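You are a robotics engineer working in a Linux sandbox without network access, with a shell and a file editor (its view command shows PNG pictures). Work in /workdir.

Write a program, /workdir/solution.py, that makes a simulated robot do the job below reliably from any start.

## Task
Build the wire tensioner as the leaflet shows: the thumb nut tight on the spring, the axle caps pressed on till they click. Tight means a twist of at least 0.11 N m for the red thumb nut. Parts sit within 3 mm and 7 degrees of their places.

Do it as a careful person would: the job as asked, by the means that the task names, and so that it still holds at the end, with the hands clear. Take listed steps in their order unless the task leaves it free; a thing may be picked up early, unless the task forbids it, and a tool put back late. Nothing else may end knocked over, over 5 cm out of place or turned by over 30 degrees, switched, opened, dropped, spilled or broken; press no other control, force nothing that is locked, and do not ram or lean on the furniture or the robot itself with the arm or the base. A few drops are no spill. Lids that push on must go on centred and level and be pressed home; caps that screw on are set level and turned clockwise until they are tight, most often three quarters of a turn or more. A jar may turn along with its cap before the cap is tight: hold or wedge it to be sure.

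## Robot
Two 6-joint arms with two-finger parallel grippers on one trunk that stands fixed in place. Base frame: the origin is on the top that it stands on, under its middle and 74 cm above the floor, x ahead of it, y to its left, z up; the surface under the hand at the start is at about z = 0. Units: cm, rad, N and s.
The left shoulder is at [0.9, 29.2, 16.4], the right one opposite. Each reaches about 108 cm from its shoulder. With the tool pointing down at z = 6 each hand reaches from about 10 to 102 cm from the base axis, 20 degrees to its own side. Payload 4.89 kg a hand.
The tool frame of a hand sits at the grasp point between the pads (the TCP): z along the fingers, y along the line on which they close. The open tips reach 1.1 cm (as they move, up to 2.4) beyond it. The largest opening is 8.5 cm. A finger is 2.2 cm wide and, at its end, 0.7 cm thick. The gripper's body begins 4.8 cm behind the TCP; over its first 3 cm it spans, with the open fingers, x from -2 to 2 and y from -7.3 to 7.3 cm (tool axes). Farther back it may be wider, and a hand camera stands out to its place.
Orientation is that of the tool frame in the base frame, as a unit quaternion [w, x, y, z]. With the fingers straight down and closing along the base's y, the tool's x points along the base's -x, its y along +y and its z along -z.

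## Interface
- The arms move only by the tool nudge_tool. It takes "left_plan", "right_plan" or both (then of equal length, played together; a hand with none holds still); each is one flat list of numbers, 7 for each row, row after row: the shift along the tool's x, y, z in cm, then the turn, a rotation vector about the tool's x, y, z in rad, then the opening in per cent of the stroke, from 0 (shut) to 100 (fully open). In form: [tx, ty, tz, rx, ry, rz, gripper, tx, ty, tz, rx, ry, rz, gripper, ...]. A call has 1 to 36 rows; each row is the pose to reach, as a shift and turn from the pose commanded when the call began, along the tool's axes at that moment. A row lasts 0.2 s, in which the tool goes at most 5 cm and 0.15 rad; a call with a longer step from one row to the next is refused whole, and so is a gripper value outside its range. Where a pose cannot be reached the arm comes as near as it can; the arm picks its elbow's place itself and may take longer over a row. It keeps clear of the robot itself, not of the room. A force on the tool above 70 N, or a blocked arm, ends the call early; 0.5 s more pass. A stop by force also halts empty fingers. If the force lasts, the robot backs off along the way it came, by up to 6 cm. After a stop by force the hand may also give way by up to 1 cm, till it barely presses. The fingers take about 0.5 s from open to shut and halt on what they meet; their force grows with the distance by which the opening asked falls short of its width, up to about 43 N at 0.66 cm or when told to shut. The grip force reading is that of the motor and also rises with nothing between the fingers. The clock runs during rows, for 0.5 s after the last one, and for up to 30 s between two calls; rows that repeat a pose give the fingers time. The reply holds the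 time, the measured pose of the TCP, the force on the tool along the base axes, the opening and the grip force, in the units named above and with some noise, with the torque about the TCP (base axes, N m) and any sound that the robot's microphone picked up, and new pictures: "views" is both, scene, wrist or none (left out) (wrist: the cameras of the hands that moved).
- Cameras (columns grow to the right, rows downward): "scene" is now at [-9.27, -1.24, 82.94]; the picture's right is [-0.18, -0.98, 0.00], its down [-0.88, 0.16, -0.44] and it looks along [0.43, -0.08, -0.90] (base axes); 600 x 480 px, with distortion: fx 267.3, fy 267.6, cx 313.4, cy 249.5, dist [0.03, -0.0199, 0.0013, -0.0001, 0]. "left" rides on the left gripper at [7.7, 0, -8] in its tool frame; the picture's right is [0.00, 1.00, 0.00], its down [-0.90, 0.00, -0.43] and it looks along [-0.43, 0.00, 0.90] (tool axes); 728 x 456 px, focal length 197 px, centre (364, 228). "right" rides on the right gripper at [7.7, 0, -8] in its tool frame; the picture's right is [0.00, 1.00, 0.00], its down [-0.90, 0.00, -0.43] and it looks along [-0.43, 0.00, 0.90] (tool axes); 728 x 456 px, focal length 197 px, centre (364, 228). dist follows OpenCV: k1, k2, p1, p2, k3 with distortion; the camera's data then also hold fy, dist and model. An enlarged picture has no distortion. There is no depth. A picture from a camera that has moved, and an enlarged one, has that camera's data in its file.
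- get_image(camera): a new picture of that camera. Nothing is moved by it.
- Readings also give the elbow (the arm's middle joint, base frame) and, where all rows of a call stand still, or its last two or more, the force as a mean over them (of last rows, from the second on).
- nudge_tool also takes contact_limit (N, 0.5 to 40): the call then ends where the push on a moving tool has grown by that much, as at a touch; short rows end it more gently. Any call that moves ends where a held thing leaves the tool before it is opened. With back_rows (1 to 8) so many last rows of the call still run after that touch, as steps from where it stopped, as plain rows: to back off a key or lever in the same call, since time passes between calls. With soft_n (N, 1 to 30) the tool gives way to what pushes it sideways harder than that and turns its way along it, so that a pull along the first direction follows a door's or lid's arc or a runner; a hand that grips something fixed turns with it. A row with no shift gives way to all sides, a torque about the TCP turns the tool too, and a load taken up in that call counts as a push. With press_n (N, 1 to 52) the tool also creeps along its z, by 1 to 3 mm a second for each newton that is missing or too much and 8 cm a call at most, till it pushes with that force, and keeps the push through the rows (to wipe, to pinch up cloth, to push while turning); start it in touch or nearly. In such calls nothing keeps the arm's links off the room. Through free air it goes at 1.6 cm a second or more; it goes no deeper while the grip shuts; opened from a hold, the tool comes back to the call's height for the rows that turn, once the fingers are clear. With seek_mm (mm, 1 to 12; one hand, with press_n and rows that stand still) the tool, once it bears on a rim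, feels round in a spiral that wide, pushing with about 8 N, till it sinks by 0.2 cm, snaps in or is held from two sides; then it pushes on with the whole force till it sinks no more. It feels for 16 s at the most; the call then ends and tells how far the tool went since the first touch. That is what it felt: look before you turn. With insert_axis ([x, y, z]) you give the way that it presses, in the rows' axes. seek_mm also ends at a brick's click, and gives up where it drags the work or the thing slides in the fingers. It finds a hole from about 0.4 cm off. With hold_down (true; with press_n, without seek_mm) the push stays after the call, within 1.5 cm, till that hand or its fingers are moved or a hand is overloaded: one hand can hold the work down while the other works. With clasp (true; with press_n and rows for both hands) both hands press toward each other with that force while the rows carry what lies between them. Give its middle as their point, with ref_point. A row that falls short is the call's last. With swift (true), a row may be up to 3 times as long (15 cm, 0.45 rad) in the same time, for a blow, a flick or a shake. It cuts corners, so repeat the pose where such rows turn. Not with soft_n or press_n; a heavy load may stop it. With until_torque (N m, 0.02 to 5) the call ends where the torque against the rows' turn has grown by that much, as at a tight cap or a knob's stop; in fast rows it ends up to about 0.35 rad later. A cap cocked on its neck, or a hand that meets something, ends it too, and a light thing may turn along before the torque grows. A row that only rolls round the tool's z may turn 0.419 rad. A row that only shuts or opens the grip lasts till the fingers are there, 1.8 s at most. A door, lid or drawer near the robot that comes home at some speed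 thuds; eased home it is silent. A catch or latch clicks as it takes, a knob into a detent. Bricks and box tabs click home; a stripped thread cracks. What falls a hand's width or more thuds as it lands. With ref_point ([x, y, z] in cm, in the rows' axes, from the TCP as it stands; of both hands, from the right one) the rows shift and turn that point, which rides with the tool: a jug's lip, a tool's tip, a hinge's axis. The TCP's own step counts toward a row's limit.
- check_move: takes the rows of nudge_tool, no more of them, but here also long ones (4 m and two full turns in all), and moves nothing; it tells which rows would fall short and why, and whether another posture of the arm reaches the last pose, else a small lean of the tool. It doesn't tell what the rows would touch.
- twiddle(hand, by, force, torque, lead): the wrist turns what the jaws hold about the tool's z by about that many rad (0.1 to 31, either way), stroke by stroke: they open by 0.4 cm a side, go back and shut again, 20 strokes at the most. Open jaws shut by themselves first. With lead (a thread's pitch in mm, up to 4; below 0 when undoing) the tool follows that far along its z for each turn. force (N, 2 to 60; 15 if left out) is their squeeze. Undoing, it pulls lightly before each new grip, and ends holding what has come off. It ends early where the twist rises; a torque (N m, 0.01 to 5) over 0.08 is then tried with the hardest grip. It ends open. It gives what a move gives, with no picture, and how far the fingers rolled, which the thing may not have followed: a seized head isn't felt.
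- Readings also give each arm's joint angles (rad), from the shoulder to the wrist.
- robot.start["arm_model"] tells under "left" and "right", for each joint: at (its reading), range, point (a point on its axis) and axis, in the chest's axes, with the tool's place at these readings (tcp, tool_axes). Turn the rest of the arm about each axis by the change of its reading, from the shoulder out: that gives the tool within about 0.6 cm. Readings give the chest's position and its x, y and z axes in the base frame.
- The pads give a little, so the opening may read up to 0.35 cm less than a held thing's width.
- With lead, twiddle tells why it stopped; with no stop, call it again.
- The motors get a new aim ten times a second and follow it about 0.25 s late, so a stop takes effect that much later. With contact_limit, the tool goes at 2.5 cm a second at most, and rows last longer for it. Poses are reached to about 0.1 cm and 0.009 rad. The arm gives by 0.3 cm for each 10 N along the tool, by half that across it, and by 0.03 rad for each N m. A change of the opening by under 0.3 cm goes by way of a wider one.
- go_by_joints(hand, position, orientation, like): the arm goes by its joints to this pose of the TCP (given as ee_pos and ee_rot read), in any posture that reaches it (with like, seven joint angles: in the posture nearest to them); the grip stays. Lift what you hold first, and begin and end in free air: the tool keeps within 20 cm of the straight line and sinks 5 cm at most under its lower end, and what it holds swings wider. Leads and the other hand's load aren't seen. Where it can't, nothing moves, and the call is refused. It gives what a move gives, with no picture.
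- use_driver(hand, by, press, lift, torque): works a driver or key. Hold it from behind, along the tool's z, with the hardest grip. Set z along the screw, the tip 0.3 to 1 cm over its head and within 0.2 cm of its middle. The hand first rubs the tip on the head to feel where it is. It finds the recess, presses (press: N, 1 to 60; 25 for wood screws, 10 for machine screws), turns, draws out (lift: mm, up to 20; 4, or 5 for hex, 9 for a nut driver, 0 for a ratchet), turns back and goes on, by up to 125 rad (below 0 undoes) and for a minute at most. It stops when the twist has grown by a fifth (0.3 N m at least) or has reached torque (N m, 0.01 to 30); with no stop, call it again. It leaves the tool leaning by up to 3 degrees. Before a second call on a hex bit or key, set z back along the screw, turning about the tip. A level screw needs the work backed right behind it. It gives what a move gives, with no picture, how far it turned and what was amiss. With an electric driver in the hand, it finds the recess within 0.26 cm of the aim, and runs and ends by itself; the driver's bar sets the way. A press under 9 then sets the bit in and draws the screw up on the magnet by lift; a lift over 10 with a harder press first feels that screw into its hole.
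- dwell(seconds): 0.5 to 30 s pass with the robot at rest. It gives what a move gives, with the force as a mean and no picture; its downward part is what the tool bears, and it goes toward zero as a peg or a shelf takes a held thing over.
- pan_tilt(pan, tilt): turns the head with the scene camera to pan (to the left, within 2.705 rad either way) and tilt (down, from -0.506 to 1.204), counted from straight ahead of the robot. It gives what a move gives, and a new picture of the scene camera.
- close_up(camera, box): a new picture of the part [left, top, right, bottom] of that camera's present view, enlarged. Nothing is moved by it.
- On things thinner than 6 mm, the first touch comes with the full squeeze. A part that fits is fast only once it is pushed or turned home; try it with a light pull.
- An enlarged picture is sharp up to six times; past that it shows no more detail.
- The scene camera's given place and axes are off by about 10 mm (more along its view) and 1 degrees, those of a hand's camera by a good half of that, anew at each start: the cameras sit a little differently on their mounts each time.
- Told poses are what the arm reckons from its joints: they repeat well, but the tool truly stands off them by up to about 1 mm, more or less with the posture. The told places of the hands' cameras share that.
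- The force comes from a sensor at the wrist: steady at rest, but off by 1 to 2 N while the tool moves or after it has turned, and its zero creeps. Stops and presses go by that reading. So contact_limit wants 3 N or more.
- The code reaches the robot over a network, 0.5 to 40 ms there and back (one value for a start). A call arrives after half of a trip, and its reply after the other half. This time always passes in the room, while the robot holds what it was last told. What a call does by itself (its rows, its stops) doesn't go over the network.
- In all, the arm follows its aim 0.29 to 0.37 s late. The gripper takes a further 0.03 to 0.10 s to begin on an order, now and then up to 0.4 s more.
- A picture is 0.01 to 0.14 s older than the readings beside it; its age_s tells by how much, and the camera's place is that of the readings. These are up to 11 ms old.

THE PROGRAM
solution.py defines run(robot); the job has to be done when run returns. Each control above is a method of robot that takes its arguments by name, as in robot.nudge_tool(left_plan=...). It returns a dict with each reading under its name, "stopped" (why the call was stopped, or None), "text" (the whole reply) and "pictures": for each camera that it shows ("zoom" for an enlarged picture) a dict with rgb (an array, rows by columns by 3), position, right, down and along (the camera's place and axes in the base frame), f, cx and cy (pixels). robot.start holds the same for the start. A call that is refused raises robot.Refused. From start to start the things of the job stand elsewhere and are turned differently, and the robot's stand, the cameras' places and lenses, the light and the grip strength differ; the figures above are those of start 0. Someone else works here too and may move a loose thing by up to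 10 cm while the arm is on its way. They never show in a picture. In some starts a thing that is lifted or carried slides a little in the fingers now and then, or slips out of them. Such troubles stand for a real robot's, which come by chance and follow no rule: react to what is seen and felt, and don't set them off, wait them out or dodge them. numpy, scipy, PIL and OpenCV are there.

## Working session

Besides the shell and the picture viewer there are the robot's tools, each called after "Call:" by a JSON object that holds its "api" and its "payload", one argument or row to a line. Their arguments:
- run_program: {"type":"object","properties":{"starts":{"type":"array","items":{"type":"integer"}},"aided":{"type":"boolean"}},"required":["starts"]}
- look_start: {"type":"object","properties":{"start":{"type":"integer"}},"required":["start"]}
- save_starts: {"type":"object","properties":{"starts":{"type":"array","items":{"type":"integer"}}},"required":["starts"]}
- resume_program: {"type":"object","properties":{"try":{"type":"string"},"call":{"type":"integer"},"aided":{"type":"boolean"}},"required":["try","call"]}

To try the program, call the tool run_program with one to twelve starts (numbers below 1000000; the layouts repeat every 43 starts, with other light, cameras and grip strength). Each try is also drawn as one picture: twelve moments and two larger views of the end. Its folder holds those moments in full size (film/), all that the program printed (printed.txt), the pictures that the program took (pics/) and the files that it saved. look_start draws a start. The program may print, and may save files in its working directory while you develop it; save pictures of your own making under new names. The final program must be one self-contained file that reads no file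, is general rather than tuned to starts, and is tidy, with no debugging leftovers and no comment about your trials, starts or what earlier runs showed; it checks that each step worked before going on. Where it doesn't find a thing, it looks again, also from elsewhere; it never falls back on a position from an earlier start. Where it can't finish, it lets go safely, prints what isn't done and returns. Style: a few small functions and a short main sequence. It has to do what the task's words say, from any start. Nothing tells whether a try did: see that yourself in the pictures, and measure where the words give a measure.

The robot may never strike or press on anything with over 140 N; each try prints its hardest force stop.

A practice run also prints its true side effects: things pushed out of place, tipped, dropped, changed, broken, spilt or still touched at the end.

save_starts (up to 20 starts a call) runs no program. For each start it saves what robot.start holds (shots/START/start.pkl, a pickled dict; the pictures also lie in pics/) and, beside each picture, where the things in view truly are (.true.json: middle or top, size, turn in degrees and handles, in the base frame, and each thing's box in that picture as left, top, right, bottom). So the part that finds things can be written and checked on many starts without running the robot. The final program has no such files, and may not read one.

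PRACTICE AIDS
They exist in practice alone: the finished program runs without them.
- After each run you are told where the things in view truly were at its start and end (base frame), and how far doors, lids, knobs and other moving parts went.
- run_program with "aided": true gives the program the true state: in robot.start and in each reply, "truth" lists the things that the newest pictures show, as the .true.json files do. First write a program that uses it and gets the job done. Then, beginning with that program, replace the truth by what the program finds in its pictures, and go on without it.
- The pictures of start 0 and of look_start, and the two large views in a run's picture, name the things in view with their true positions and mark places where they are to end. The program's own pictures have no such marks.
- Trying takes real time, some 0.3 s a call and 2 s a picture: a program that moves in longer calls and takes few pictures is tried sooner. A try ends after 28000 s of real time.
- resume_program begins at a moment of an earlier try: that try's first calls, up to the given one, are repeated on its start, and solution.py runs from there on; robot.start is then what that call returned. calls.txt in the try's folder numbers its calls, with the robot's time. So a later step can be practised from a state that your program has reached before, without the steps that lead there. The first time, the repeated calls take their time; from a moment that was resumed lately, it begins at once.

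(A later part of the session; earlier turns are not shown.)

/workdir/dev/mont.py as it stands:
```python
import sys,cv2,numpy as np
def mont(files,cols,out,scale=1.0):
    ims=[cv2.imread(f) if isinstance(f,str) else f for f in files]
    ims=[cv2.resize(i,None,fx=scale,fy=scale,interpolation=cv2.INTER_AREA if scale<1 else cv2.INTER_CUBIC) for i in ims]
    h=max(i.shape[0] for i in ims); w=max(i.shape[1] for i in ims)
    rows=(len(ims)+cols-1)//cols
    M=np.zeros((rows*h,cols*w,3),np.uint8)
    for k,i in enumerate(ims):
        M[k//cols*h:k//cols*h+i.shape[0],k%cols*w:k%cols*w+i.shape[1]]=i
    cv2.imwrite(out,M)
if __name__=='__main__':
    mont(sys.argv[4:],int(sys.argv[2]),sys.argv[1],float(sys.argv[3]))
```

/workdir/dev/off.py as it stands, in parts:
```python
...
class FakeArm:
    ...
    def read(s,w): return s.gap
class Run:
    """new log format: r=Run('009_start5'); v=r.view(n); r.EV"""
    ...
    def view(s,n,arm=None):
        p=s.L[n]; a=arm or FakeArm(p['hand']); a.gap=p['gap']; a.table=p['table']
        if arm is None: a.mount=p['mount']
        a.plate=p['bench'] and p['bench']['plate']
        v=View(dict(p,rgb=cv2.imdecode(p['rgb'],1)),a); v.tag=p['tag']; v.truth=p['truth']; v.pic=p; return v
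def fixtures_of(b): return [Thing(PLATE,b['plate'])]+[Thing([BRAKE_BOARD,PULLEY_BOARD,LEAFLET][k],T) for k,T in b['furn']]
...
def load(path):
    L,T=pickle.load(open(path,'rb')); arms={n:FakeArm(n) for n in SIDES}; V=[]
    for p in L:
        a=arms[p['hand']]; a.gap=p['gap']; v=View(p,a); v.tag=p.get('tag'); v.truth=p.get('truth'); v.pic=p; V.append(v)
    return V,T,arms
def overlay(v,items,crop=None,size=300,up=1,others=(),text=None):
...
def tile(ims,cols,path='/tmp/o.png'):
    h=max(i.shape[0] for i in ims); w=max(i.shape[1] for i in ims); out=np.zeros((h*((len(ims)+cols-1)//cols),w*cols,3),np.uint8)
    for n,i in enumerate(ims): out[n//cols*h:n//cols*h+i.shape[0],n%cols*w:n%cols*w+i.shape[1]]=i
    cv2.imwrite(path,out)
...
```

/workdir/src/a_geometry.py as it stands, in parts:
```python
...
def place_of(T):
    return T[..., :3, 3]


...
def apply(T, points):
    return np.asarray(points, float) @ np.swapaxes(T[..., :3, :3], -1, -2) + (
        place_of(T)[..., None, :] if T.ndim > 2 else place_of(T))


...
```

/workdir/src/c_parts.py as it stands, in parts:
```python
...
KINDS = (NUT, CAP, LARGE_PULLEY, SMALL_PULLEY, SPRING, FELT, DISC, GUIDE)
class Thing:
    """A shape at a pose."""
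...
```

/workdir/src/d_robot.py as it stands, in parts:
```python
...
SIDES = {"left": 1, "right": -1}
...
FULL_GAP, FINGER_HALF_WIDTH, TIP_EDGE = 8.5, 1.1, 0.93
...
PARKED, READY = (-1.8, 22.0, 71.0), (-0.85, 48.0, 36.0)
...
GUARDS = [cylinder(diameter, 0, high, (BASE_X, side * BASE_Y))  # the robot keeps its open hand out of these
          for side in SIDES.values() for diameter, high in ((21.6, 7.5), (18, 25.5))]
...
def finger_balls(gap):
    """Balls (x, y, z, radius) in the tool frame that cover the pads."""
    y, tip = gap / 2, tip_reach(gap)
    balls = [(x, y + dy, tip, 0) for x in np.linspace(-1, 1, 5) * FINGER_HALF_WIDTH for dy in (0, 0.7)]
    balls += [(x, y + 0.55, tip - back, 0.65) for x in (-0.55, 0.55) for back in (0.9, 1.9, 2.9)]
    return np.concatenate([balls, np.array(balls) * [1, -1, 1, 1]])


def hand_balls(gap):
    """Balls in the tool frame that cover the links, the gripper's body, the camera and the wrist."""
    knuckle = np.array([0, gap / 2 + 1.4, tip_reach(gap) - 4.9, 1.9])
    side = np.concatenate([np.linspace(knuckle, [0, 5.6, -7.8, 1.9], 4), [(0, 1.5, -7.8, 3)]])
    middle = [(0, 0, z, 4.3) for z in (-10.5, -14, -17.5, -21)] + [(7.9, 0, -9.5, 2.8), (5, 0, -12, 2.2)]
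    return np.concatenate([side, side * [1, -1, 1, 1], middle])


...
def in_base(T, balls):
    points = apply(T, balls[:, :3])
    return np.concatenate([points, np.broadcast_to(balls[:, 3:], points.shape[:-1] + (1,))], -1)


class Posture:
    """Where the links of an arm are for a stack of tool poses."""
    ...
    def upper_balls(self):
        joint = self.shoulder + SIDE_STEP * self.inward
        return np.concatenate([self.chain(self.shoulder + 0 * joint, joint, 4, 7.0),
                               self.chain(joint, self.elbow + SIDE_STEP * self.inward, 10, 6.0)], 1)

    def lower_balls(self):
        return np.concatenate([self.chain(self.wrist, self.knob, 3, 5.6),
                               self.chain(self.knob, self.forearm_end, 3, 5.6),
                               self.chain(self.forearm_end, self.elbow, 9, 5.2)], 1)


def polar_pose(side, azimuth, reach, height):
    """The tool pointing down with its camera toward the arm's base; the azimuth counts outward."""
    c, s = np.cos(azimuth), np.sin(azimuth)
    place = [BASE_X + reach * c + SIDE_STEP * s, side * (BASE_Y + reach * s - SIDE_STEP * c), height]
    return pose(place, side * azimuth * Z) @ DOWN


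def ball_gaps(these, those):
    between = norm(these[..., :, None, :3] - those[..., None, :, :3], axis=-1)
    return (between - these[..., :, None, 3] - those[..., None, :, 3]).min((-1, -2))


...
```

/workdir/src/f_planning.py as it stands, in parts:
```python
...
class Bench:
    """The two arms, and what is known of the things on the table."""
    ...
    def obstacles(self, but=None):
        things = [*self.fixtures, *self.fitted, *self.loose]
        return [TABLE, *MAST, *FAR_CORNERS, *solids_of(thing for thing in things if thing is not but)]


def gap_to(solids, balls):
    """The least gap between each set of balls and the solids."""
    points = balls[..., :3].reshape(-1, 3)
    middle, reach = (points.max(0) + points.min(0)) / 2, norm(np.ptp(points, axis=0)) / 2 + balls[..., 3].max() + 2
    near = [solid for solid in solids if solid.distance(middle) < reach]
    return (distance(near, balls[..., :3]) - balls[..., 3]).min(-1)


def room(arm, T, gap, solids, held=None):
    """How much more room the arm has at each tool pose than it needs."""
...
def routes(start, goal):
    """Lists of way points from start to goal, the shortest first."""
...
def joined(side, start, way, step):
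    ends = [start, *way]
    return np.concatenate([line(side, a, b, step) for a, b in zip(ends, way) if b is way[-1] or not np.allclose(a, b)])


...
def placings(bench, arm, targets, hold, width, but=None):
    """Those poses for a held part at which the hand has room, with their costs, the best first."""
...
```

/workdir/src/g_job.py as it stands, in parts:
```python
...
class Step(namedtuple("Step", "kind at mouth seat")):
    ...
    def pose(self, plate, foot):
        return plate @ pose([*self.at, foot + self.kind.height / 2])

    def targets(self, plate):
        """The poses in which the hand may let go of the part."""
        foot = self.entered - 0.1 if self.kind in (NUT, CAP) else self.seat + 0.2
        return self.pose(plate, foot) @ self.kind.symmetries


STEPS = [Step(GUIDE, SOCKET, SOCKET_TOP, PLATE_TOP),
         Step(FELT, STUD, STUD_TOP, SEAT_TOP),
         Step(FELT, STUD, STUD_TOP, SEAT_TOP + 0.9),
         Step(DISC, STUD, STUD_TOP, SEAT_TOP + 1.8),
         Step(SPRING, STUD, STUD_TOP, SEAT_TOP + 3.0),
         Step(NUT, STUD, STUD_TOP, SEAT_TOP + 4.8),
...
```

```bash
cd /workdir && ls runs | tail -20; cat dev/sm.py; cat dev/lg.sh; python3 dev/sm.py 015_start1 | head -60
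```

```text
007_start7
008_start3
009_start3
009_start5
011_start11
012_start11
012_start19
012_start7
013_start0
013_start19
014_start0
014_start19
015_start0
015_start1
015_start14
015_start15
015_start18
015_start19
015_start2
015_start4
"""summary of runs: python3 dev/sm.py 012 [-v]"""
import sys,glob,re
for d in sorted(glob.glob('/workdir/runs/%s*'%sys.argv[1])):
    L=open(d+'/log.txt').read().split('\n'); print('##',d.split('/')[-1],L[-2][:60]); cur=''; row=[]; nr=0
    def flush():
        if row: print('   ',cur,' '.join(row))
    for l in L:
        m=l[9:].strip(); c=l[:4].strip()
        if m.startswith('====='): flush(); cur=c+' '+m[6:].split(' real')[0].split()[-1]; row=[]
        elif m.startswith('!!'): row.append('\n        !!%s %s'%(c,m[14:].replace('build/','')))
        elif m.startswith('use'): row.append('>'+m[4].upper())
        elif m.startswith('way'):
            if ', 0)' not in m: row.append(m.split(')')[0][4:]+')')
        elif m.startswith('no route'): row.append('nr')
        elif m.startswith('check'): row.append('chk')
        elif 'seek_mm' in m: row.append('seek' if 'sank' in m else 'SEEK?')
        elif 'left the tool' in m: row.append('LOST')
        elif 'thud' in m or 'crack' in m: row.append(m[m.index('heard'):][:20])
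        elif m.startswith('held'):
            x=float(m.split()[1]); s=float(m.split(' pic')[0].split()[-1])
            if x>0.22 or s<0.33: row.append('held%.2f/%.2f'%(x,s))
        elif m.startswith('pick'):
            g=re.search(r"pitch (\d+)', 'lean (\d+)",m)
            if g and (int(g[1])>3 or int(g[2])>3): row.append('p%s/l%s'%g.groups())
        elif m.startswith('foot'): row.append('f%s/%s'%tuple(m.split()[1:3]))
        elif m.startswith('plate'):
            s=float(m.split(' pic')[0].split()[-1])
            if s<0.45: row.append('plate%.2f'%s)
        elif m.startswith('renew') and 'inspect' in m:
            f=m.split('s ',1)[1].split(' | ') if 's ' in m else []
            k=[x for x in f if cur.split()[-1] in x]
            g=k and re.match(r'.*? (0\.\d\d) .*tilt (\d+) (FALSE|err \[(.*)\] true tilt (\d+))?',k[0])
            if not g: row.append('none')
            else:
                bad=g[3]=='FALSE' or g[4] and (max(abs(float(x)) for x in g[4].split())>0.22 or min(abs(int(g[2])-int(g[5])),abs(180-int(g[2])-int(g[5])) if cur.split()[-1] not in('cap','disc','guide') else 99)>5)
                row.append(g[1]+('BAD(%s t%s)'%(g[3],g[2]) if bad else ''))
        elif m.startswith('renew') and cur: row.append('survey')
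        elif m.startswith('calibrate') and 'False' in m: row.append('CALFAIL')
        elif 'Error' in l: row.append(l)
        if 'snap' in m: row.append('snap')
    flush()
#!/bin/bash
# compact log view: dev/lg.sh 011_start11 [from] [to]
sed -n "${2:-1},${3:-9999}p" /workdir/runs/$1/log.txt | sed -e 's/row [0-9]* ([a-z]* hand): //; s/it sank and bears again, or is held from two sides/SANK/; s/the [a-z]* tool went since the first touch://; s/nudge_t //; s/\[.contact_limit.\] //; s/\[.press_n., .seek_mm.\]/seek/; s/true tilt/tt/g; s/  */ /g; s/\[ /[/g; s/array//; s/hand would fall short: row [0-9, ]*//; s/; another posture.*//' | cut -c1-${W:-200}
## 015_start1 493 3161 END done 5 real 5635 pics 185
     >L >R
    96 guide 0.33 p15/l15 f-0.2/0.40
    121 pad 0.63 f0.1/0.45
    146 pad 0.62 p16/l15 f0.0/0.33
    171 disc 0.48 f-0.05/0.43
    197 spring 0.42 f-0.2/0.40
    224 nut nr nr nr 0.71 nr nr nr nr nr nr nr nr 
        !!239 put_on/carry_over : there is no way to carry the thumb nut chk chk chk nr 
        !!245 recover/set_down/carry_over/travel : the right arm did not get there: stopped in row 14 (right hand): the force on the tool passed its limit at 70 N (the readings are from after the stop); the commanded pose is now the measured one
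    248 nut 
        !!253 over_post/foot_height/track_plate : the plate is not where it was
    255 nut fNone/0.13 0.74 0.69 f0.0/0.65 f-0.05/0.68 f0.05/0.61 f0.1/0.66 f-0.05/0.64 f-0.1/0.69 f-0.1/0.69 f0.0/0.67 f0.05/0.63 
        !!321 tighten : the thumb nut does not come tight
    323 nut f0.05/0.62 f0.05/0.60 f-0.05/0.67 f0.05/0.63 f0.05/0.65 f0.0/0.67 f-0.1/0.68 f0.1/0.65 f-0.05/0.66 f0.0/0.65 
        !!363 tighten : the thumb nut does not come tight
    365 nut f-0.05/0.68 f-0.05/0.68 f-0.05/0.67 f-0.05/0.67 f-0.1/0.69 f-0.05/0.68 f-0.05/0.68 f-0.1/0.68 f0.0/0.66 f0.05/0.67 
        !!405 tighten : the thumb nut does not come tight
    407 nut f0.2/0.68 f0.15/0.66 f-0.05/0.65 f-0.05/0.64 f0.0/0.60 f0.0/0.65 f0.0/0.68 f-0.05/0.67 f-0.05/0.69 f-0.05/0.67 
        !!447 tighten : the thumb nut does not come tight
    449 nut f-0.15/0.71 f-0.1/0.72 f-0.1/0.69 f-0.1/0.68 f0.05/0.67 f0.05/0.64 f-0.05/0.67 f-0.05/0.68 f0.05/0.67 f-0.1/0.69 
        !!489 tighten : the thumb nut does not come tight
## 015_start14 383  718 END done 10 real 1040 pics 117
     >L nr >R
    93 guide 0.34 held0.12/0.32 plate0.44 f-0.1/0.48
    118 pad 0.60 seek f0.0/0.46
    144 pad >L 0.65 f-0.15/0.43
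    176 disc >R 0.49 p14/l14 f0.05/0.47
    207 spring 0.47 f0.15/0.54
    231 nut 0.73 seek f0.7/0.75 f0.3/0.68 f0.1/0.68 f0.1/0.71
    273 pulley 0.63 f0.05/0.63
    299 pulley 0.57 seek f0.0/0.66
    325 cap >L 0.58 snap f0.15/0.58
    356 cap 0.62 snap f0.05/0.61
## 015_start15 432  788 END done 10 real 1092 pics 127
     >L >R
    96 guide none >L 0.37 f-0.1/0.47
    135 pad 0.69 f0.1/0.45
    160 pad >R 0.65 p15/l15 f0.0/0.43
    191 disc 0.54 f-0.05/0.49
    218 spring >L 0.49 
        !!233 fetch/pick_up : the spring has been moved
    235 spring fNone/0.12 0.45 0.44 f-0.05/0.54
    271 nut >R 0.69 p15/l14 f0.7/0.78 f0.3/0.70 f0.05/0.70 f0.1/0.72
    319 pulley >L 0.60 p0/l12 f0.05/0.69
    351 pulley 0.59 f0.05/0.66
    379 cap 0.63 snap f0.05/0.64
    404 cap 0.63 snap f0.0/0.60
## 015_start18 379  684 END done 10 real 1016 pics 120
     >L >R
    96 guide 0.36 f-0.1/0.46
    123 pad 0.64 f-0.2/0.54
    147 pad 0.66 f-0.05/0.46
    172 disc 0.48 f0.0/0.49
    197 spring 0.42 f-0.2/0.31
    222 nut 0.68 p15/l14 f0.65/0.78 f0.25/0.66 f0.0/0.68 f0.1/0.71
    263 pulley 0.66 f0.0/0.69
    288 pulley 0.40 >L 0.65 f-0.05/0.69
    325 cap 0.63 snap f0.1/0.67
    351 cap 0.62 snap f0.0/0.62
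```

```bash
cd /workdir && grep -n "===== thumb" runs/015_start1/log.txt | head -3; W=260 dev/lg.sh 015_start1 $(grep -n "===== thumb" runs/015_start1/log.txt | head -1 | cut -d: -f1) 9999 | head -75; sed -n 228,250p runs/015_start1/calls.txt | cut -c1-200
```

```text
64:224  346 ===== thumb nut real 534
88:248  421 ===== thumb nut real 656
90:255  430 ===== thumb nut real 666
224 346 ===== thumb nut real 534
224 346 no route to [-4. -9. 7.]
224 346 no route to [-4. -8. 7.]
224 346 no route to [-4. -7. 7.]
230 368 renew #7 inspect 0.3s thumb nut 0.71 [-0.7 -8.2 0.6] tilt 0 err [-0.13 0.09 -0.07] tt 0
230 368 way ('right', 0) 1.6s
239 387 held 0.07 [0.05 -0.01 0.01] [0. 0.02 0. ] 0.64 pic 75
239 387 pick (([0.43, -0.01, 1.95]), 'pitch 1', 'lean 0', 'gap', 2.36)
239 387 no route to [18. 2. 12.]
239 387 no route to [19. 2. 12.]
239 387 no route to [18. 2. 12.]
239 387 no route to [19. 2. 12.]
239 387 no route to [18. 3. 12.]
239 387 no route to [19. 2. 12.]
239 387 no route to [18. 2. 12.]
239 387 no route to [19. 2. 12.]
239 387 !! TROUBLE in build/put_on/carry_over : there is no way to carry the thumb nut
241 414 check: right (row 3: the arm would meet the robot's body; short by 0.6 cm and 0.0 rad
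242 414 check: right (row 2: the arm would meet the robot's body; short by 2.1 cm and 0.017 rad
243 414 check: right (row 2: the arm would meet the robot's body; short by 0.6 cm and 0.0 rad
243 414 no route to [22. 26. 6.]
245 417 [] the force on the tool passed its limit at 70 N (the readings are from after the stop) [24.33, 4.32, 7.66]
245 417 !! TROUBLE in recover/set_down/carry_over/travel : the right arm did not get there: stopped in the force on the tool passed its limit at 70 N (the readings are from after the stop); the commanded pose is now the measured one
246 418 touch [24.34, 4.32, 7.66]
248 421 ===== thumb nut real 656
253 426 !! TROUBLE in build/over_post/foot_height/track_plate : the plate is not where it was
255 430 ===== thumb nut real 666
258 432 plate [-0. 0.03] -0.002 0.61 pic 78
259 432 foot None 0.13 pic 79
262 434 renew #8 inspect 0.2s thumb nut 0.74 [20.8 -1. 2.2] tilt 0 err [-0.12 0.08 -0.13] tt 180
268 441 renew #9 inspect 0.3s thumb nut 0.69 [20.8 -1. 2.2] tilt 0 err [-0.08 0.1 -0.13] tt 180
268 441 way ('right', 0) 2.8s
276 454 held 0.19 [-0.18 -0.01 -0.02] [-0. 0. 0.] 0.65 pic 84
276 454 pick (([-0.28, -0.01, 1.93]), 'pitch 0', 'lean 0', 'gap', 2.36)
279 456 held 0.01 [0. -0.01 -0.01] [-0. 0. 0.] 0.64 pic 85
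280 456 plate [-0.03 0.01] -0.003 0.53 pic 86
282 459 touch [23.92, 4.41, 10.59]
283 461 in thumb nut foot 0.50 post-part [0.11 -0.02 -0. ]
288 465 plate [0.02 -0. ] 0.000 0.53 pic 87
289 465 foot 0.0 0.65 pic 88
292 539 plate [0. -0.] 0.001 0.52 pic 89
293 539 foot -0.05 0.68 pic 90
296 599 plate [-0.02 0.01] -0.000 0.51 pic 91
297 599 foot 0.05 0.61 pic 92
300 670 plate [0. -0.01] 0.001 0.50 pic 93
301 670 foot 0.1 0.66 pic 94
304 731 plate [0.01 0. ] 0.000 0.51 pic 95
305 731 foot -0.05 0.64 pic 96
308 802 plate [-0. -0.02] 0.000 0.51 pic 97
309 802 foot -0.1 0.69 pic 98
312 863 plate [-0.01 0.01] -0.000 0.50 pic 99
313 863 foot -0.1 0.69 pic 100
316 934 plate [0.01 -0. ] 0.000 0.51 pic 101
317 934 foot 0.0 0.67 pic 102
320 1005 plate [-0.02 -0. ] 0.000 0.52 pic 103
321 1005 foot 0.05 0.63 pic 104
321 1005 !! TROUBLE in build/tighten : the thumb nut does not come tight
323 1008 ===== thumb nut real 1639
326 1010 plate [0.02 0.04] -0.001 0.53 pic 105
327 1010 foot 0.05 0.62 pic 106
330 1011 plate [0. -0.] -0.000 0.54 pic 107
331 1011 foot 0.05 0.60 pic 108
334 1075 plate [-0.03 -0.01] 0.001 0.50 pic 109
335 1075 foot -0.05 0.67 pic 110
338 1138 plate [0. 0.] -0.001 0.49 pic 111
339 1138 foot 0.05 0.63 pic 112
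342 1199 plate [-0. -0.02] 0.001 0.50 pic 113
343 1199 foot 0.05 0.65 pic 114
346 1262 plate [0.01 0.01] 0.002 0.51 pic 115
347 1262 foot 0.0 0.67 pic 116
350 1324 plate [0. 0.01] -0.000 0.50 pic 117
351 1324 foot -0.1 0.68 pic 118
354 1395 plate [-0.01 0. ] 0.000 0.52 pic 119
355 1395 foot 0.1 0.65 pic 120
358 1465 plate [0.02 -0.03] 0.001 0.52 pic 121
228 364.0 s check_move
229 368.9 s nudge_tool
230 368.9 s close_up
231 374.5 s check_move
232 379.3 s nudge_tool
233 380.3 s nudge_tool
234 380.4 s close_up
235 381.5 s nudge_tool
236 384.6 s nudge_tool
237 386.0 s nudge_tool
238 387.9 s nudge_tool
239 387.9 s close_up
240 414.0 s nudge_tool
241 414.3 s check_move
242 414.4 s check_move
243 414.4 s check_move
244 414.5 s check_move
245 417.8 s nudge_tool
246 418.8 s nudge_tool
247 420.0 s nudge_tool
248 421.6 s nudge_tool
249 421.7 s check_move
250 424.9 s nudge_tool
```

```bash
cd /workdir && ls runs/015_start1 | head -20; sed -n 276,300p runs/015_start1/calls.txt | cut -c1-200; cat dev/off.py; python3 - <<'E'
import json,glob
import re
rows={}
for d in sorted(glob.glob('/workdir/shots/*'),key=lambda s:int(s.split('/')[-1])):
    n=int(d.split('/')[-1])
    seen={}
    for f in glob.glob(d+'/**/*.true.json',recursive=True):
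        j=json.load(open(f))
        th=j if isinstance(j,list) else j.get('things',j)
        for t in th:
            seen[(t['name'],tuple(t.get('centre',[])))]=t
    print(n,[(t['name'].split()[-1],t.get('tilt')) for t in seen.values() if t.get('tilt',0)>1])
E
```

```text
calls.txt
film
film.png
log.pkl
log.txt
pics
printed.txt
solution.py
276 454.3 s close_up
277 454.6 s check_move
278 456.6 s nudge_tool
279 456.6 s close_up
280 456.8 s close_up
281 457.9 s nudge_tool
282 459.5 s nudge_tool
283 461.3 s nudge_tool
284 463.2 s nudge_tool
285 464.6 s nudge_tool
286 464.7 s check_move
287 465.7 s nudge_tool
288 465.8 s close_up
289 465.9 s close_up
290 470.0 s nudge_tool
291 539.0 s twiddle
292 539.0 s close_up
293 539.1 s close_up
294 540.2 s nudge_tool
295 599.4 s twiddle
296 599.4 s close_up
297 599.5 s close_up
298 600.8 s nudge_tool
299 670.4 s twiddle
300 670.4 s close_up
import os
os.environ['OMP_NUM_THREADS']=os.environ['OPENBLAS_NUM_THREADS']='1'
import pickle,sys,glob,time
sys.path.insert(0,'/workdir/dev')
for f in sorted(glob.glob('/workdir/src/*.py')): exec(compile(open(f).read(),f,'exec'))
from mont import mont
cv2.setNumThreads(1)
np.set_printoptions(precision=3,suppress=True,linewidth=170)
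class FakeArm:
    def __init__(s,name): s.name=name; s.mount=np.eye(4); s.gap=8.5; s.side=SIDES[name]; s.held=None; s.opening=8.5
    def read(s,w): return s.gap
class Run:
    """new log format: r=Run('009_start5'); v=r.view(n); r.EV"""
    def __init__(s,name): s.L,s.EV=pickle.load(open('/workdir/runs/%s/log.pkl'%name,'rb'))
    def view(s,n,arm=None):
        p=s.L[n]; a=arm or FakeArm(p['hand']); a.gap=p['gap']; a.table=p['table']
        if arm is None: a.mount=p['mount']
        a.plate=p['bench'] and p['bench']['plate']
        v=View(dict(p,rgb=cv2.imdecode(p['rgb'],1)),a); v.tag=p['tag']; v.truth=p['truth']; v.pic=p; return v
def fixtures_of(b): return [Thing(PLATE,b['plate'])]+[Thing([BRAKE_BOARD,PULLEY_BOARD,LEAFLET][k],T) for k,T in b['furn']]
def fitted_of(b): return [Thing(s.kind,s.pose(b['plate'],s.seat)) for s in STEPS[:b['done']]]
def load(path):
    L,T=pickle.load(open(path,'rb')); arms={n:FakeArm(n) for n in SIDES}; V=[]
    for p in L:
        a=arms[p['hand']]; a.gap=p['gap']; v=View(p,a); v.tag=p.get('tag'); v.truth=p.get('truth'); v.pic=p; V.append(v)
    return V,T,arms
def overlay(v,items,crop=None,size=300,up=1,others=(),text=None):
    im=cv2.cvtColor(v.rgb.astype(np.uint8),cv2.COLOR_RGB2BGR)
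    if crop is not None:
        c=v.project(np.array(crop[0],float)); r=crop[1]*v.scale(np.array(crop[0],float)); up=size/(2*r); o=c-r
        im=cv2.warpAffine(im,np.array([[up,0,-o[0]*up],[0,up,-o[1]*up]]),(size,size),flags=cv2.INTER_CUBIC)
    else:
        o=np.zeros(2); im=cv2.warpAffine(im,np.array([[up,0,0],[0,up,0]],float),(int(728*up),int(456*up)),flags=cv2.INTER_CUBIC)
    for sh,T in items:
        for q in (drawn(sh,T,v,others)[1]-o)*up: cv2.circle(im,(int(q[0]*16),int(q[1]*16)),12,(255,0,255),-1,cv2.LINE_AA,4)
    if text: cv2.putText(im,text,(3,14),0,0.45,(0,0,0),3); cv2.putText(im,text,(3,14),0,0.45,(255,255,255),1)
    return im
def tile(ims,cols,path='/tmp/o.png'):
    h=max(i.shape[0] for i in ims); w=max(i.shape[1] for i in ims); out=np.zeros((h*((len(ims)+cols-1)//cols),w*cols,3),np.uint8)
    for n,i in enumerate(ims): out[n//cols*h:n//cols*h+i.shape[0],n%cols*w:n%cols*w+i.shape[1]]=i
    cv2.imwrite(path,out)
def ray(v,u,w): return v.camera[:3,:3]@np.array([*(np.array([u,w])-v.centre)/v.f,1])
def tri(obs):
    M=np.zeros((3,3));b=np.zeros(3)
    for v,u,w in obs:
        d=unit(ray(v,u,w)); P=np.eye(3)-np.outer(d,d); M+=P;b+=P@place_of(v.camera)
    return np.linalg.solve(M,b)
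KN={'felt pad':FELT,'brake spring':SPRING,'red thumb nut':NUT,'large wire pulley':LARGE_PULLEY,'small wire pulley':SMALL_PULLEY,'pressure disc':DISC,'axle cap':CAP,'wire guide':GUIDE}
def judge(found,T,quiet=False):
    out=[]
    for f in found:
        c=[t for t in T if KN.get(t['name']) is f.shape and norm(f.place-t['centre'])<2]
        if c: t=c[0]; out.append('  ok  %-14s %.2f err %s tilt %d/%d %s'%(f.shape.name,f.score,(f.place-t['centre']).round(2),np.degrees(tilt_of(f.T)),t['tilt'],'' if f.shape.is_round else 'yaw %d/%d'%(np.degrees(yaw_of(f.T)),t['yaw'])))
        else: out.append('  FALSE %-12s %.2f at %s tilt %d'%(f.shape.name,f.score,f.place.round(1),np.degrees(tilt_of(f.T))))
    return out
def replay(r,k,verbose=True):
    e=r.EV[k]; b=e['bench']; arm=None; vs=[]
    for n in e['views']:
        vs.append(r.view(n,arm)); arm=vs[0].arm
    fx=fixtures_of(b); kinds={s.kind for s in STEPS[b['done']:]}
    fx=[t if t.shape in(PLATE,LEAFLET) else Thing(t.shape,fit(t.shape,t.T,vs,0.3,(0.2,0.2,0,0,0,0.02))) for t in fx]
    charts=[Chart(v,p,e['half'],fx,fitted_of(b)) for p,v in zip(e['places'],vs)]
    found=find_parts(charts,[k for k in KINDS if k in kinds],fx)
    truth=list({(t['name'],tuple(t['centre'])):t for v in vs for t in v.truth or []}.values())
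    if verbose: print('\n'.join(judge(found,truth)))
    return vs,charts,found,truth,fx
def chart_im(c,up=1.5):
    im=cv2.cvtColor(sample(c.view.rgb,c.view.project(c.points)).astype(np.uint8),cv2.COLOR_RGB2BGR); o=im.copy()
    for k,col in dict(steel=(255,128,0),beige=(255,255,255),dark=(128,0,128),yellow=(0,255,255),red=(0,0,255)).items(): o[c.masks[k]&c.open[k]]=col
    o[~c.open['dark']]//=2
    return cv2.resize(np.hstack([im,o])[::-1,::-1],None,fx=up,fy=up)
0 [('pad', 15), ('pulley', 16)]
1 []
2 [('pulley', 23)]
3 [('nut', 30)]
4 [('pulley', 17)]
5 []
6 [('pad', 25)]
7 [('cap', 90)]
8 [('pulley', 21)]
9 [('pulley', 21), ('pulley', 32)]
10 [('pulley', 21)]
11 [('pad', 25), ('guide', 90)]
12 []
13 []
14 []
15 [('pad', 25), ('pulley', 13)]
16 [('pulley', 24), ('nut', 30)]
17 [('disc', 26), ('pulley', 20), ('pulley', 25)]
18 []
19 [('cap', 90)]
```

```bash
cd /workdir && python3 - <<'E'
exec(open('dev/off.py').read())
r=Run('015_start1')
ims=[]
for n in (73,74,75,82,83,84,85,88,90):
    v=r.view(n); ims.append(overlay(v,[],up=0.55,text='%d %s'%(n,v.tag[-30:])))
tile(ims,3)
for n in (74,80,83,88,90,104):
    v=r.view(n); print(n,[(t['name'],t['centre'],t.get('tilt'),t.get('yaw')) for t in v.truth if 'nut' in t['name'] or 'spring' in t['name']])
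print([t for t in v.truth if 'nut' in t['name']])
E
```

```text
74 [('brake spring', [18.5, 2.1, 6.1], 0, 34.0), ('red thumb nut', [-0.6, -8.3, 0.7], 0, -137.0)]
80 [('brake spring', [24.2, 4.1, 6.1], 0, -6.0), ('red thumb nut', [20.9, -1.1, 2.3], 180, -47.0)]
83 [('brake spring', [24.2, 4.1, 6.1], 0, -6.0), ('red thumb nut', [20.9, -1.1, 2.3], 180, -47.0)]
88 [('brake spring', [24.2, 4.1, 6.1], 0, -6.0), ('red thumb nut', [24.0, 4.1, 7.6], 180, -53.0)]
90 [('brake spring', [24.1, 4.0, 6.1], 0, -108.0), ('red thumb nut', [24.1, 4.1, 7.6], 180, -84.0)]
104 [('brake spring', [23.9, 4.2, 6.1], 0, -76.0), ('red thumb nut', [24.0, 4.1, 7.6], 180, 95.0)]
[{'name': 'red thumb nut', 'centre': [24.0, 4.1, 7.6], 'size': [2.4, 2.4, 1.3], 'yaw': 95.0, 'tilt': 180, 'foot_top_z': [7.0, 8.3]}]
```

View /tmp/o.png

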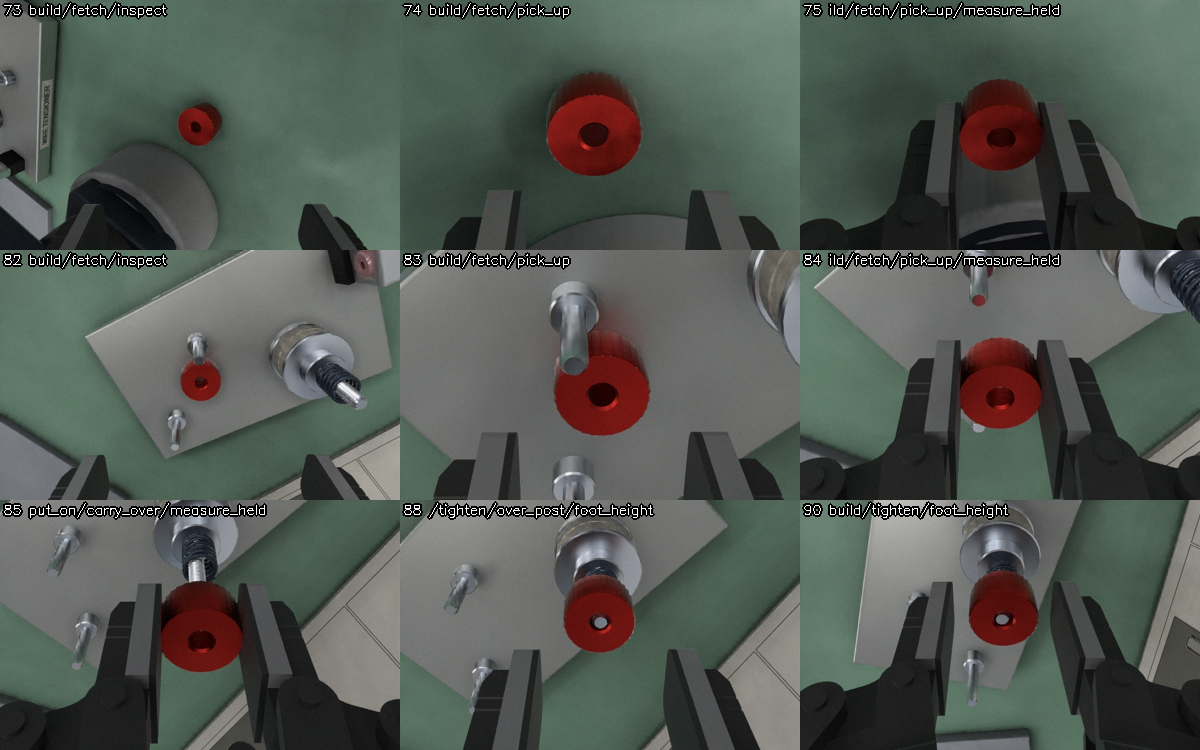

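```bash
cd /workdir && cat dev/mock.py | head -120; cat dev/ed.py
```

```text
"""planner test: python3 mock.py first last [mode]; one random awkward part per seed"""
import off
from off import *
G=off.__dict__
class W: pass
class Rb:
    start={}
    class Refused(Exception): pass
class MView:
    def __init__(s,arm): s.tool=arm.tool; s.camera=arm.tool@CAMERA
class MArm(Arm):
    def __init__(s,robot,name):
        Arm.__init__(s,robot,name); s.T=polar_pose(s.side,*PARKED); s.gap=8.5; s.reply={'stopped':None}
    tool=property(lambda s:s.T.copy())
    def read(s,w): return s.gap
    def can_follow(s,p): return True
    def follow(s,path):
        if not s.held: s.gap=s.opening
        s.T=np.array(path[-1]); W.dist+=len(path)
    def feel_to(s,goal,force=5):
        s.T=goal.copy()
        if s.held and W.free:
            L=s.load[0]; pts=apply(L.T,L.shape.corners); s.T=pose(max(0,-(pts[:,2]-ground(W.b.fixtures,pts)).min())*Z)@s.T
        return 0
    def press(s,*a,**k): s.clicks+=1
    def call(s,*a,**k): return 'torque'
    def grip(s,o):
        if o==0: s.gap=s.opening-SPARE_GAP
        else:
            s.gap=o
            if s.held and W.free:
                L=s.load[0]; T=L.T
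                if 0.3<tilt_of(T)<1.3: T=pose([*L.place[:2],ground(W.b.fixtures,L.place[None])[0]+L.shape.height/2])
                W.parts.append(Thing(L.shape,T,0.6))
        s.opening=o
    def view(s,*a): return MView(s)
G['Arm']=MArm
def renew(b,looks,half): b.loose=list(W.parts)
G.update(renew=renew,track_plate=lambda b:None,measure_held=lambda a:0,fit=lambda k,T,*a,**kw:T,match=lambda *a,**k:[1],foot_height=lambda b,s:s.seat if not any(p is W.part or p.shape is s.kind and p not in W.others for p in W.parts) else None,find_furniture=lambda b:None)
def wrapf(name,before=None,after=None):
    g=G[name]
    def f(*a,**k):
        before and before(*a,**k); r=g(*a,**k); after and after(r,*a,**k); return r
    G[name]=f
def picked(r,b,part,*a):
    W.parts.remove(part); W.log.append('p%d/l%d'%(np.degrees(tilt_of(b.arm.held.T@DOWN)),np.degrees(tilt_of(b.arm.tool@DOWN))))
wrapf('pick_up',None,picked)
wrapf('set_down',lambda *a:setattr(W,'free',True),lambda *a:setattr(W,'free',False))
wrapf('use',lambda b,a:b.arm is a or W.log.append('>'+a.name[0]))
wrapf('travel',None,lambda r,b,goal,**k:r or W.log.append('nr'))
wrapf('best_way',None,lambda r,*a:r[0][1] and W.log.append('stage%d'%r[0][1]))
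G['print']=lambda *a:W.log.append('[%s]'%a[-1])
def drop(rng,kind,p,fx,mode):
    p=np.array([*p,0.]); slabs=[t.solids[0] for t in fx if t.shape is not LEAFLET]; g=ground(fx,p[None])[0]; yaw=about(Z,rng.uniform(-3.14,3.14))
    if mode=='odd':
        A=[LYING,INVERTED][rng.integers(2)] if kind.radius<1 or kind is GUIDE else INVERTED
        if kind is GUIDE: A=LYING@about(Z,rng.choice([0,np.pi/2],p=[.8,.2]))
        T=yaw@A; return pose(p+(g+rest_height(kind,T))*Z)@T
    if g==0:
        for s in slabs:
            q=p+s.T[2,3]*Z; d=s.distance(q); top=s.T[2,3]+s.half[2]
            if d<(0.5 if kind is GUIDE else kind.radius):
                n=unit(np.array([s.distance(q+0.01*X)-d,s.distance(q+0.01*Y)-d,0])); az=np.arctan2(n[1],n[0])
                if kind.radius<1 or kind is GUIDE:
                    T=about(Z,az+rng.normal()*0.25)@LYING; return pose(p+n*(kind.height/2+0.3+rng.uniform(0,1)-d)+rest_height(kind,T)*Z)@T
                if top/(kind.radius+d)>0.6: return None
                th=np.arcsin(top/(kind.radius+d)); T=about(Z,az)@about(Y,th); return pose(p-n*d+(top+0.02)*Z)@T@pose([d,0,kind.height/2])
    return pose(p+(g+kind.height/2)*Z)@yaw
def layout(seed,mode):
    rng=np.random.default_rng(seed); px=rng.choice([17,22,27,27,27]); py=rng.choice([-6,-1,4,9]); plate=pose([px,py,0],-np.pi/2*Z)
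    j=lambda d,a:pose([*rng.uniform(-d,d,2),0],rng.uniform(-a,a)*Z)
    furn=[Thing(BRAKE_BOARD,plate@pose(-21.5*X)@j(2,.07)),Thing(PULLEY_BOARD,plate@pose(21.5*X)@j(2,.07)),Thing(LEAFLET,plate@pose(25*Y)@j(2,.15))]
    fx=[Thing(PLATE,plate)]+furn; n=rng.integers(10)
    if mode=='odd': n=rng.choice([0,3,4,8,9])
    fitted=[Thing(s.kind,s.pose(plate,s.seat)) for s in STEPS[:n]]; parts=[]
    for k,s in enumerate(STEPS[n:]):
        while True:
            p=[px+rng.uniform(-22,22),py+rng.uniform(-40,40)]
            T=drop(rng,s.kind,p,fx,mode if k==0 else '')
            if T is None: continue
            t=Thing(s.kind,T,0.7 if k==0 else 0.5); pts=np.concatenate([apply(T,s.kind.corners),[t.place]])
            if distance(solids_of(fx+fitted),pts).min()<-0.03 or distance(MAST+BASES+solids_of(furn[2:]),pts).min()<1.2 or distance(solids_of(parts),pts).min()<1.5 or abs(p[1])>47.5: continue
            if k==0 and mode=='hard' and tilt_of(T)<0.1 and distance(MAST+BASES+solids_of(furn[2:]),pts).min()>5 and abs(p[1])<36: continue
            if ground(fx,t.place[None])[0]>1 and mode!='odd': continue
            parts.append(t); break
    return plate,furn,n,parts,rng
def trial(seed,mode):
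    plate,furn,n,parts,rng=layout(seed,mode); b=W.b=G['Bench'](Rb); W.parts=list(parts); W.part=parts[0]; W.others=parts[1:]; W.log=[]; W.dist=0; W.free=False
    for a in b.arms: a.plate=plate
    b.furniture=furn; b.done=STEPS[:n]; b.loose=list(parts); b.arm=b.arms[rng.integers(2)]; b.arm.T=pose([*place_of(plate)[:2],14])@DOWN
    t=time.process_time(); G['ATTEMPTS']=3; ok=G['persist'](b,G['build'],STEPS[n]); p=parts[0]
    log=' '.join(W.log).replace(' nr'*6,' NR')
    return ok,'%d %s %s %s t%d az%d pl%s %.0fs %s'%(seed,'ok' if ok else 'FAIL',p.shape.name,p.place.round(1),np.degrees(tilt_of(p.T)),np.degrees(np.arctan2(p.T[1,2],p.T[0,2])),place_of(plate)[:2],time.process_time()-t,log[:150])
if __name__=='__main__':
    for seed in range(int(sys.argv[1]),int(sys.argv[2])):
        sys.stdout.write(trial(seed,sys.argv[3])[1]+'\n'); sys.stdout.flush()
def sub(path,old,new):
    path='/workdir/'+path; s=open(path).read(); assert s.count(old)==1,(path,s.count(old),old); open(path,'w').write(s.replace(old,new))
def between(path,a,b,new):
    path='/workdir/'+path; s=open(path).read(); i=s.index(a); j=s.index(b,i+1) if b else len(s); open(path,'w').write(s[:i]+new+s[j:])
```

```bash
cd /workdir && cat > dev/rb.py <<'E'
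exec(open('/workdir/dev/off.py').read())
class RArm(Arm):
    def __init__(s,name):
        s.name,s.side=name,SIDES[name]; s.opening=8.5; s.held=None; s.missed=[]; s.mount=np.eye(4); s._tool=None; s.gap=8.5; s.plate=None
    tool=property(lambda s:s._tool)
    def read(s,w): return s.gap
def rebuild(r,n):
    p=r.L[n]; b=p['bench']; v=r.view(n); bench=Bench.__new__(Bench)
    bench.arms=[RArm(k) for k in SIDES]; bench.arm=a=bench.arms[p['hand']=='right']
    for x in bench.arms: x.plate=b['plate']; x._tool=polar_pose(x.side,*PARKED)
    a._tool=v.tool; a.gap=p['gap']; a.opening=0 if p['held'] else p['gap']; a.span=a.gap
    a.held=p['held'] and Thing(KINDS[p['held'][0]],p['held'][1])
    bench.furniture=fixtures_of(b)[1:]; bench.done=STEPS[:b['done']]; bench.loose=[Thing(KINDS[k],T,s) for k,T,s in b['loose']]; bench.tried=Counter()
    return bench
def terms(arm,T,gap,solids,held=None):
    posture, parked = Posture(arm.side, T), Posture(-arm.side, polar_pose(-arm.side, *PARKED)[None])
    tips = finger_balls(gap)
    if held is not None: tips = np.concatenate([tips, np.pad(apply(held.T, held.shape.corners), ((0, 0), (0, 1)))])
    hand, upper = in_base(T, hand_balls(gap)), posture.upper_balls()
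    moving = np.concatenate([hand, posture.lower_balls()], 1)
    open_hand = in_base(T, np.concatenate([finger_balls(FULL_GAP), hand_balls(FULL_GAP)]))
    return dict(tips=gap_to(solids, in_base(T, tips)) - 0.1, hand=gap_to(solids, hand) - 0.3, lower=gap_to(solids,posture.lower_balls())-.3, upper=gap_to(solids, upper) - 1,
            guard=gap_to(GUARDS, np.concatenate([open_hand, moving], 1)), self=ball_gaps(hand, upper) - 1, leeway=posture.leeway, roll=posture.roll, az=posture.azimuth)
E
python3 - <<'E'
exec(open('/workdir/dev/rb.py').read())
r=Run('015_start1'); b=rebuild(r,75); a=b.arm
print(a.tool); print({k:v.round(2) for k,v in terms(a,a.tool[None],a.gap,b.obstacles(),a.held).items()})
ups=np.array([pose(u*Z)@a.tool for u in (0,1,2,4,6,8,12)])
for k,v in terms(a,ups,a.gap,b.obstacles(),a.held).items(): print(k,v.round(2))
step=STEPS[5]; hold=inv(a.held.T); tg=step.targets(a.plate)
pl=placings(b,a,tg,hold,a.span); goal=pose(2*Z)@pl[0][1]@hold; print(goal)
res=[]
for way in routes(a.tool,goal):
    path=joined(a.side,a.tool,way,1.5); t=terms(a,path,a.gap,b.obstacles(),a.held); sp=room(a,path,a.gap,b.obstacles(),a.held)
    i=sp.argmin(); res.append((sp.min(),[place_of(w).round(0).tolist() for w in way],min((k for k in t if k not in('roll','az')),key=lambda k:t[k][i]),place_of(path[i]).round(1)))
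for x in sorted(res,key=lambda x:-x[0])[:8]: print(x)
E
```

```text
[[-0.238 -0.971  0.006 -0.669]
 [-0.971  0.238 -0.003 -7.765]
 [ 0.002 -0.006 -1.     6.537]
 [ 0.     0.     0.     1.   ]]
{'tips': array([0.92]), 'hand': array([0.94]), 'lower': array([0.16]), 'upper': array([91.]), 'guard': array([7.97]), 'self': array([13.59]), 'leeway': array([0.29]), 'roll': array([0.04]), 'az': array([-1.37])}
tips [0.92 1.01 1.17 2.42 2.51 3.27 3.77]
hand [0.94 0.97 1.   1.07 1.14 1.23 1.44]
lower [0.16 0.22 0.29 0.42 0.56 0.7  1.02]
upper [91. 91. 91. 91. 91. 91. 91.]
guard [ 7.97  8.45  8.97 10.13 11.39 12.75 15.66]
self [13.59 13.6  13.65 13.86 14.24 14.76 16.23]
leeway [ 0.29 -0.81 -1.83 -3.68 -5.26 -6.61 -8.67]
roll [0.04 0.04 0.04 0.04 0.04 0.04 0.04]
az [-1.37 -1.37 -1.37 -1.37 -1.37 -1.37 -1.37]
[[-0.502 -0.865  0.006 18.44 ]
 [-0.865  0.502 -0.004  2.448]
 [ 0.    -0.007 -1.    12.251]
 [ 0.     0.     0.     1.   ]]
(np.float64(-0.16219246530059195), [[-1.0, -8.0, 7.0], [35.0, -2.0, 12.0], [18.0, 2.0, 12.0], [18.0, 2.0, 12.0]], 'leeway', array([ 3.6, -7.1,  7.2]))
(np.float64(-0.1648656731500182), [[-1.0, -8.0, 7.0], [35.0, -2.0, 12.0], [18.0, 2.0, 12.0], [18.0, 2.0, 12.0]], 'leeway', array([ 3.6, -7.1,  7.2]))
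(np.float64(-0.1648656731500182), [[-1.0, -8.0, 7.0], [35.0, -2.0, 12.0], [35.0, -2.0, 12.0], [18.0, 2.0, 12.0], [18.0, 2.0, 12.0]], 'leeway', array([ 3.6, -7.1,  7.2]))
(np.float64(-0.22633534024635588), [[-1.0, -8.0, 7.0], [26.0, -2.0, 12.0], [18.0, 2.0, 12.0], [18.0, 2.0, 12.0]], 'hand', array([10.6, -5.4,  8.9]))
(np.float64(-0.22633534024635588), [[-1.0, -8.0, 7.0], [26.0, -2.0, 12.0], [26.0, -2.0, 12.0], [18.0, 2.0, 12.0], [18.0, 2.0, 12.0]], 'hand', array([10.6, -5.4,  8.9]))
(np.float64(-0.518561362699258), [[-1.0, -8.0, 7.0], [26.0, -2.0, 12.0], [18.0, 2.0, 12.0], [18.0, 2.0, 12.0]], 'hand', array([10.6, -5.4,  8.9]))
(np.float64(-0.9617006794178238), [[-1.0, -8.0, 7.0], [35.0, -6.0, 12.0], [18.0, 2.0, 12.0], [18.0, 2.0, 12.0]], 'leeway', array([ 6.5, -7.5,  7.7]))
(np.float64(-0.966115041085061), [[-1.0, -8.0, 7.0], [35.0, -6.0, 12.0], [18.0, 2.0, 12.0], [18.0, 2.0, 12.0]], 'leeway', array([ 6.5, -7.5,  7.7]))
```

```bash
cd /workdir && python3 - <<'E'
import pickle,json,glob,numpy as np
for n in range(20):
    try: s=pickle.load(open('shots/%d/start.pkl'%n,'rb'))
    except Exception as e: print(n,'none'); continue
    pl=None
    for f in glob.glob('shots/%d/**/*.true.json'%n,recursive=True):
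        j=json.load(open(f)); th=j if isinstance(j,list) else j.get('things',j)
        for t in th:
            if 'plate' in t['name'] or 'tensioner' in t['name']: pl=t.get('centre')
    print(n,pl,np.round(s['left_ee_pos']),np.round(s['right_ee_pos']),np.round(s['left_joint angles'][:2],2),np.round(s['right_joint angles'][:2],2),np.round(s['left_elbow']),np.round(s['right_elbow']))
E
ls shots/4/pics shots/4; python3 dev/mont.py /tmp/o.png 2 1 shots/4/pics/*scene.png shots/1/pics/*scene.png shots/4/pics/*right.png shots/0/pics/*scene.png
```

```text
0 [27.0, -1.0, 4.1] [56.  8. 34.] [ 53. -39.  26.] [0.38 0.22] [-0.23 -0.08] [14. 38. 58.] [  3. -40.  59.]
1 [43.5, 1.2, 13.3] [56.  5. 29.] [ 42. -37.  32.] [0.42 0.27] [-0.26 -0.38] [16. 37. 57.] [ -9. -37.  56.]
2 [53.8, 0.3, 13.3] [62. 22. 29.] [ 52. -33.  31.] [0.11 0.22] [-0.09 -0.09] [15. 40. 58.] [  2. -41.  59.]
3 [53.0, 0.4, 13.3] [59. 12. 31.] [ 67. -43.  28.] [0.29 0.24] [-0.23  0.26] [15. 39. 58.] [ 17. -44.  57.]
4 [22.0, -6.0, 4.1] [47. -1. 24.] [ 15. -67.  34.] [0.58 0.24] [-1.74 -0.64] [14. 36. 58.] [ 11. -17.  51.]
5 [27.0, -1.0, 4.1] [55. 10. 30.] [ 47. -41.  31.] [0.35 0.2 ] [-0.31 -0.26] [13. 38. 58.] [ -4. -38.  58.]
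6 [27.0, 9.0, 4.1] [54. 17. 27.] [ 68. -29.  26.] [0.24 0.09] [-0.01  0.31] [ 9. 40. 59.] [ 19. -41.  57.]
7 [27.0, -1.0, 4.1] [48.  0. 28.] [ 42. -50.  30.] [0.56 0.2 ] [-0.59 -0.36] [13. 37. 58.] [ -6. -33.  56.]
8 [53.5, -0.3, 13.3] [60. 35. 30.] [ 58. -23.  31.] [-0.12  0.08] [0.11 0.11] [ 9. 42. 59.] [ 11. -41.  59.]
9 [50.8, -0.9, 13.3] [52. 21. 34.] [ 55. -26.  32.] [ 0.17 -0.  ] [0.06 0.02] [ 6. 41. 59.] [  7. -41.  59.]
10 [45.7, 6.6, 13.3] [61. 23. 25.] [ 62. -37.  27.] [0.11 0.19] [-0.15  0.13] [14. 40. 58.] [ 12. -42.  58.]
11 [52.5, 3.1, 13.3] [61. 27. 27.] [ 52. -21.  27.] [0.02 0.15] [0.16 0.01] [12. 41. 58.] [  6. -41.  59.]
12 [27.0, -1.0, 4.1] [51. 22. 27.] [ 52. -22.  30.] [ 0.14 -0.02] [ 0.14 -0.02] [ 5. 41. 59.] [  5. -41.  59.]
13 [46.0, -6.1, 13.3] [53. 18. 33.] [ 55. -38.  28.] [0.22 0.05] [-0.19 -0.03] [ 8. 41. 59.] [  5. -41.  59.]
14 [27.0, 9.0, 4.1] [52. 39. 25.] [56. -4. 33.] [-0.23 -0.08] [0.43 0.28] [ 3. 40. 59.] [ 16. -36.  57.]
15 [27.0, 4.0, 4.1] [55.  9. 29.] [ 59. -42.  29.] [0.36 0.21] [-0.26  0.05] [14. 38. 58.] [  8. -42.  59.]
16 [27.0, 9.0, 4.1] [52. 49. 34.] [ 55. -11.  30.] [-0.45 -0.12] [0.34 0.18] [ 2. 39. 59.] [ 13. -39.  58.]
17 [27.0, 9.0, 4.1] [52. 35. 25.] [ 54. -16.  35.] [-0.14 -0.08] [0.25 0.08] [ 3. 41. 59.] [  9. -40.  59.]
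18 [51.6, -6.6, 13.3] [54. 14. 33.] [ 52. -38.  33.] [0.29 0.12] [-0.21 -0.11] [11. 40. 59.] [  2. -40.  59.]
19 [51.8, -2.1, 13.3] [65.  6. 26.] [ 53. -40.  30.] [0.35 0.45] [-0.25 -0.09] [23. 35. 55.] [  2. -40.  59.]
shots/4:
pics
start.pkl

shots/4/pics:
000_left.json
000_left.png
000_left.true.json
000_right.json
000_right.png
000_right.true.json
000_scene.json
000_scene.png
000_scene.true.json
```

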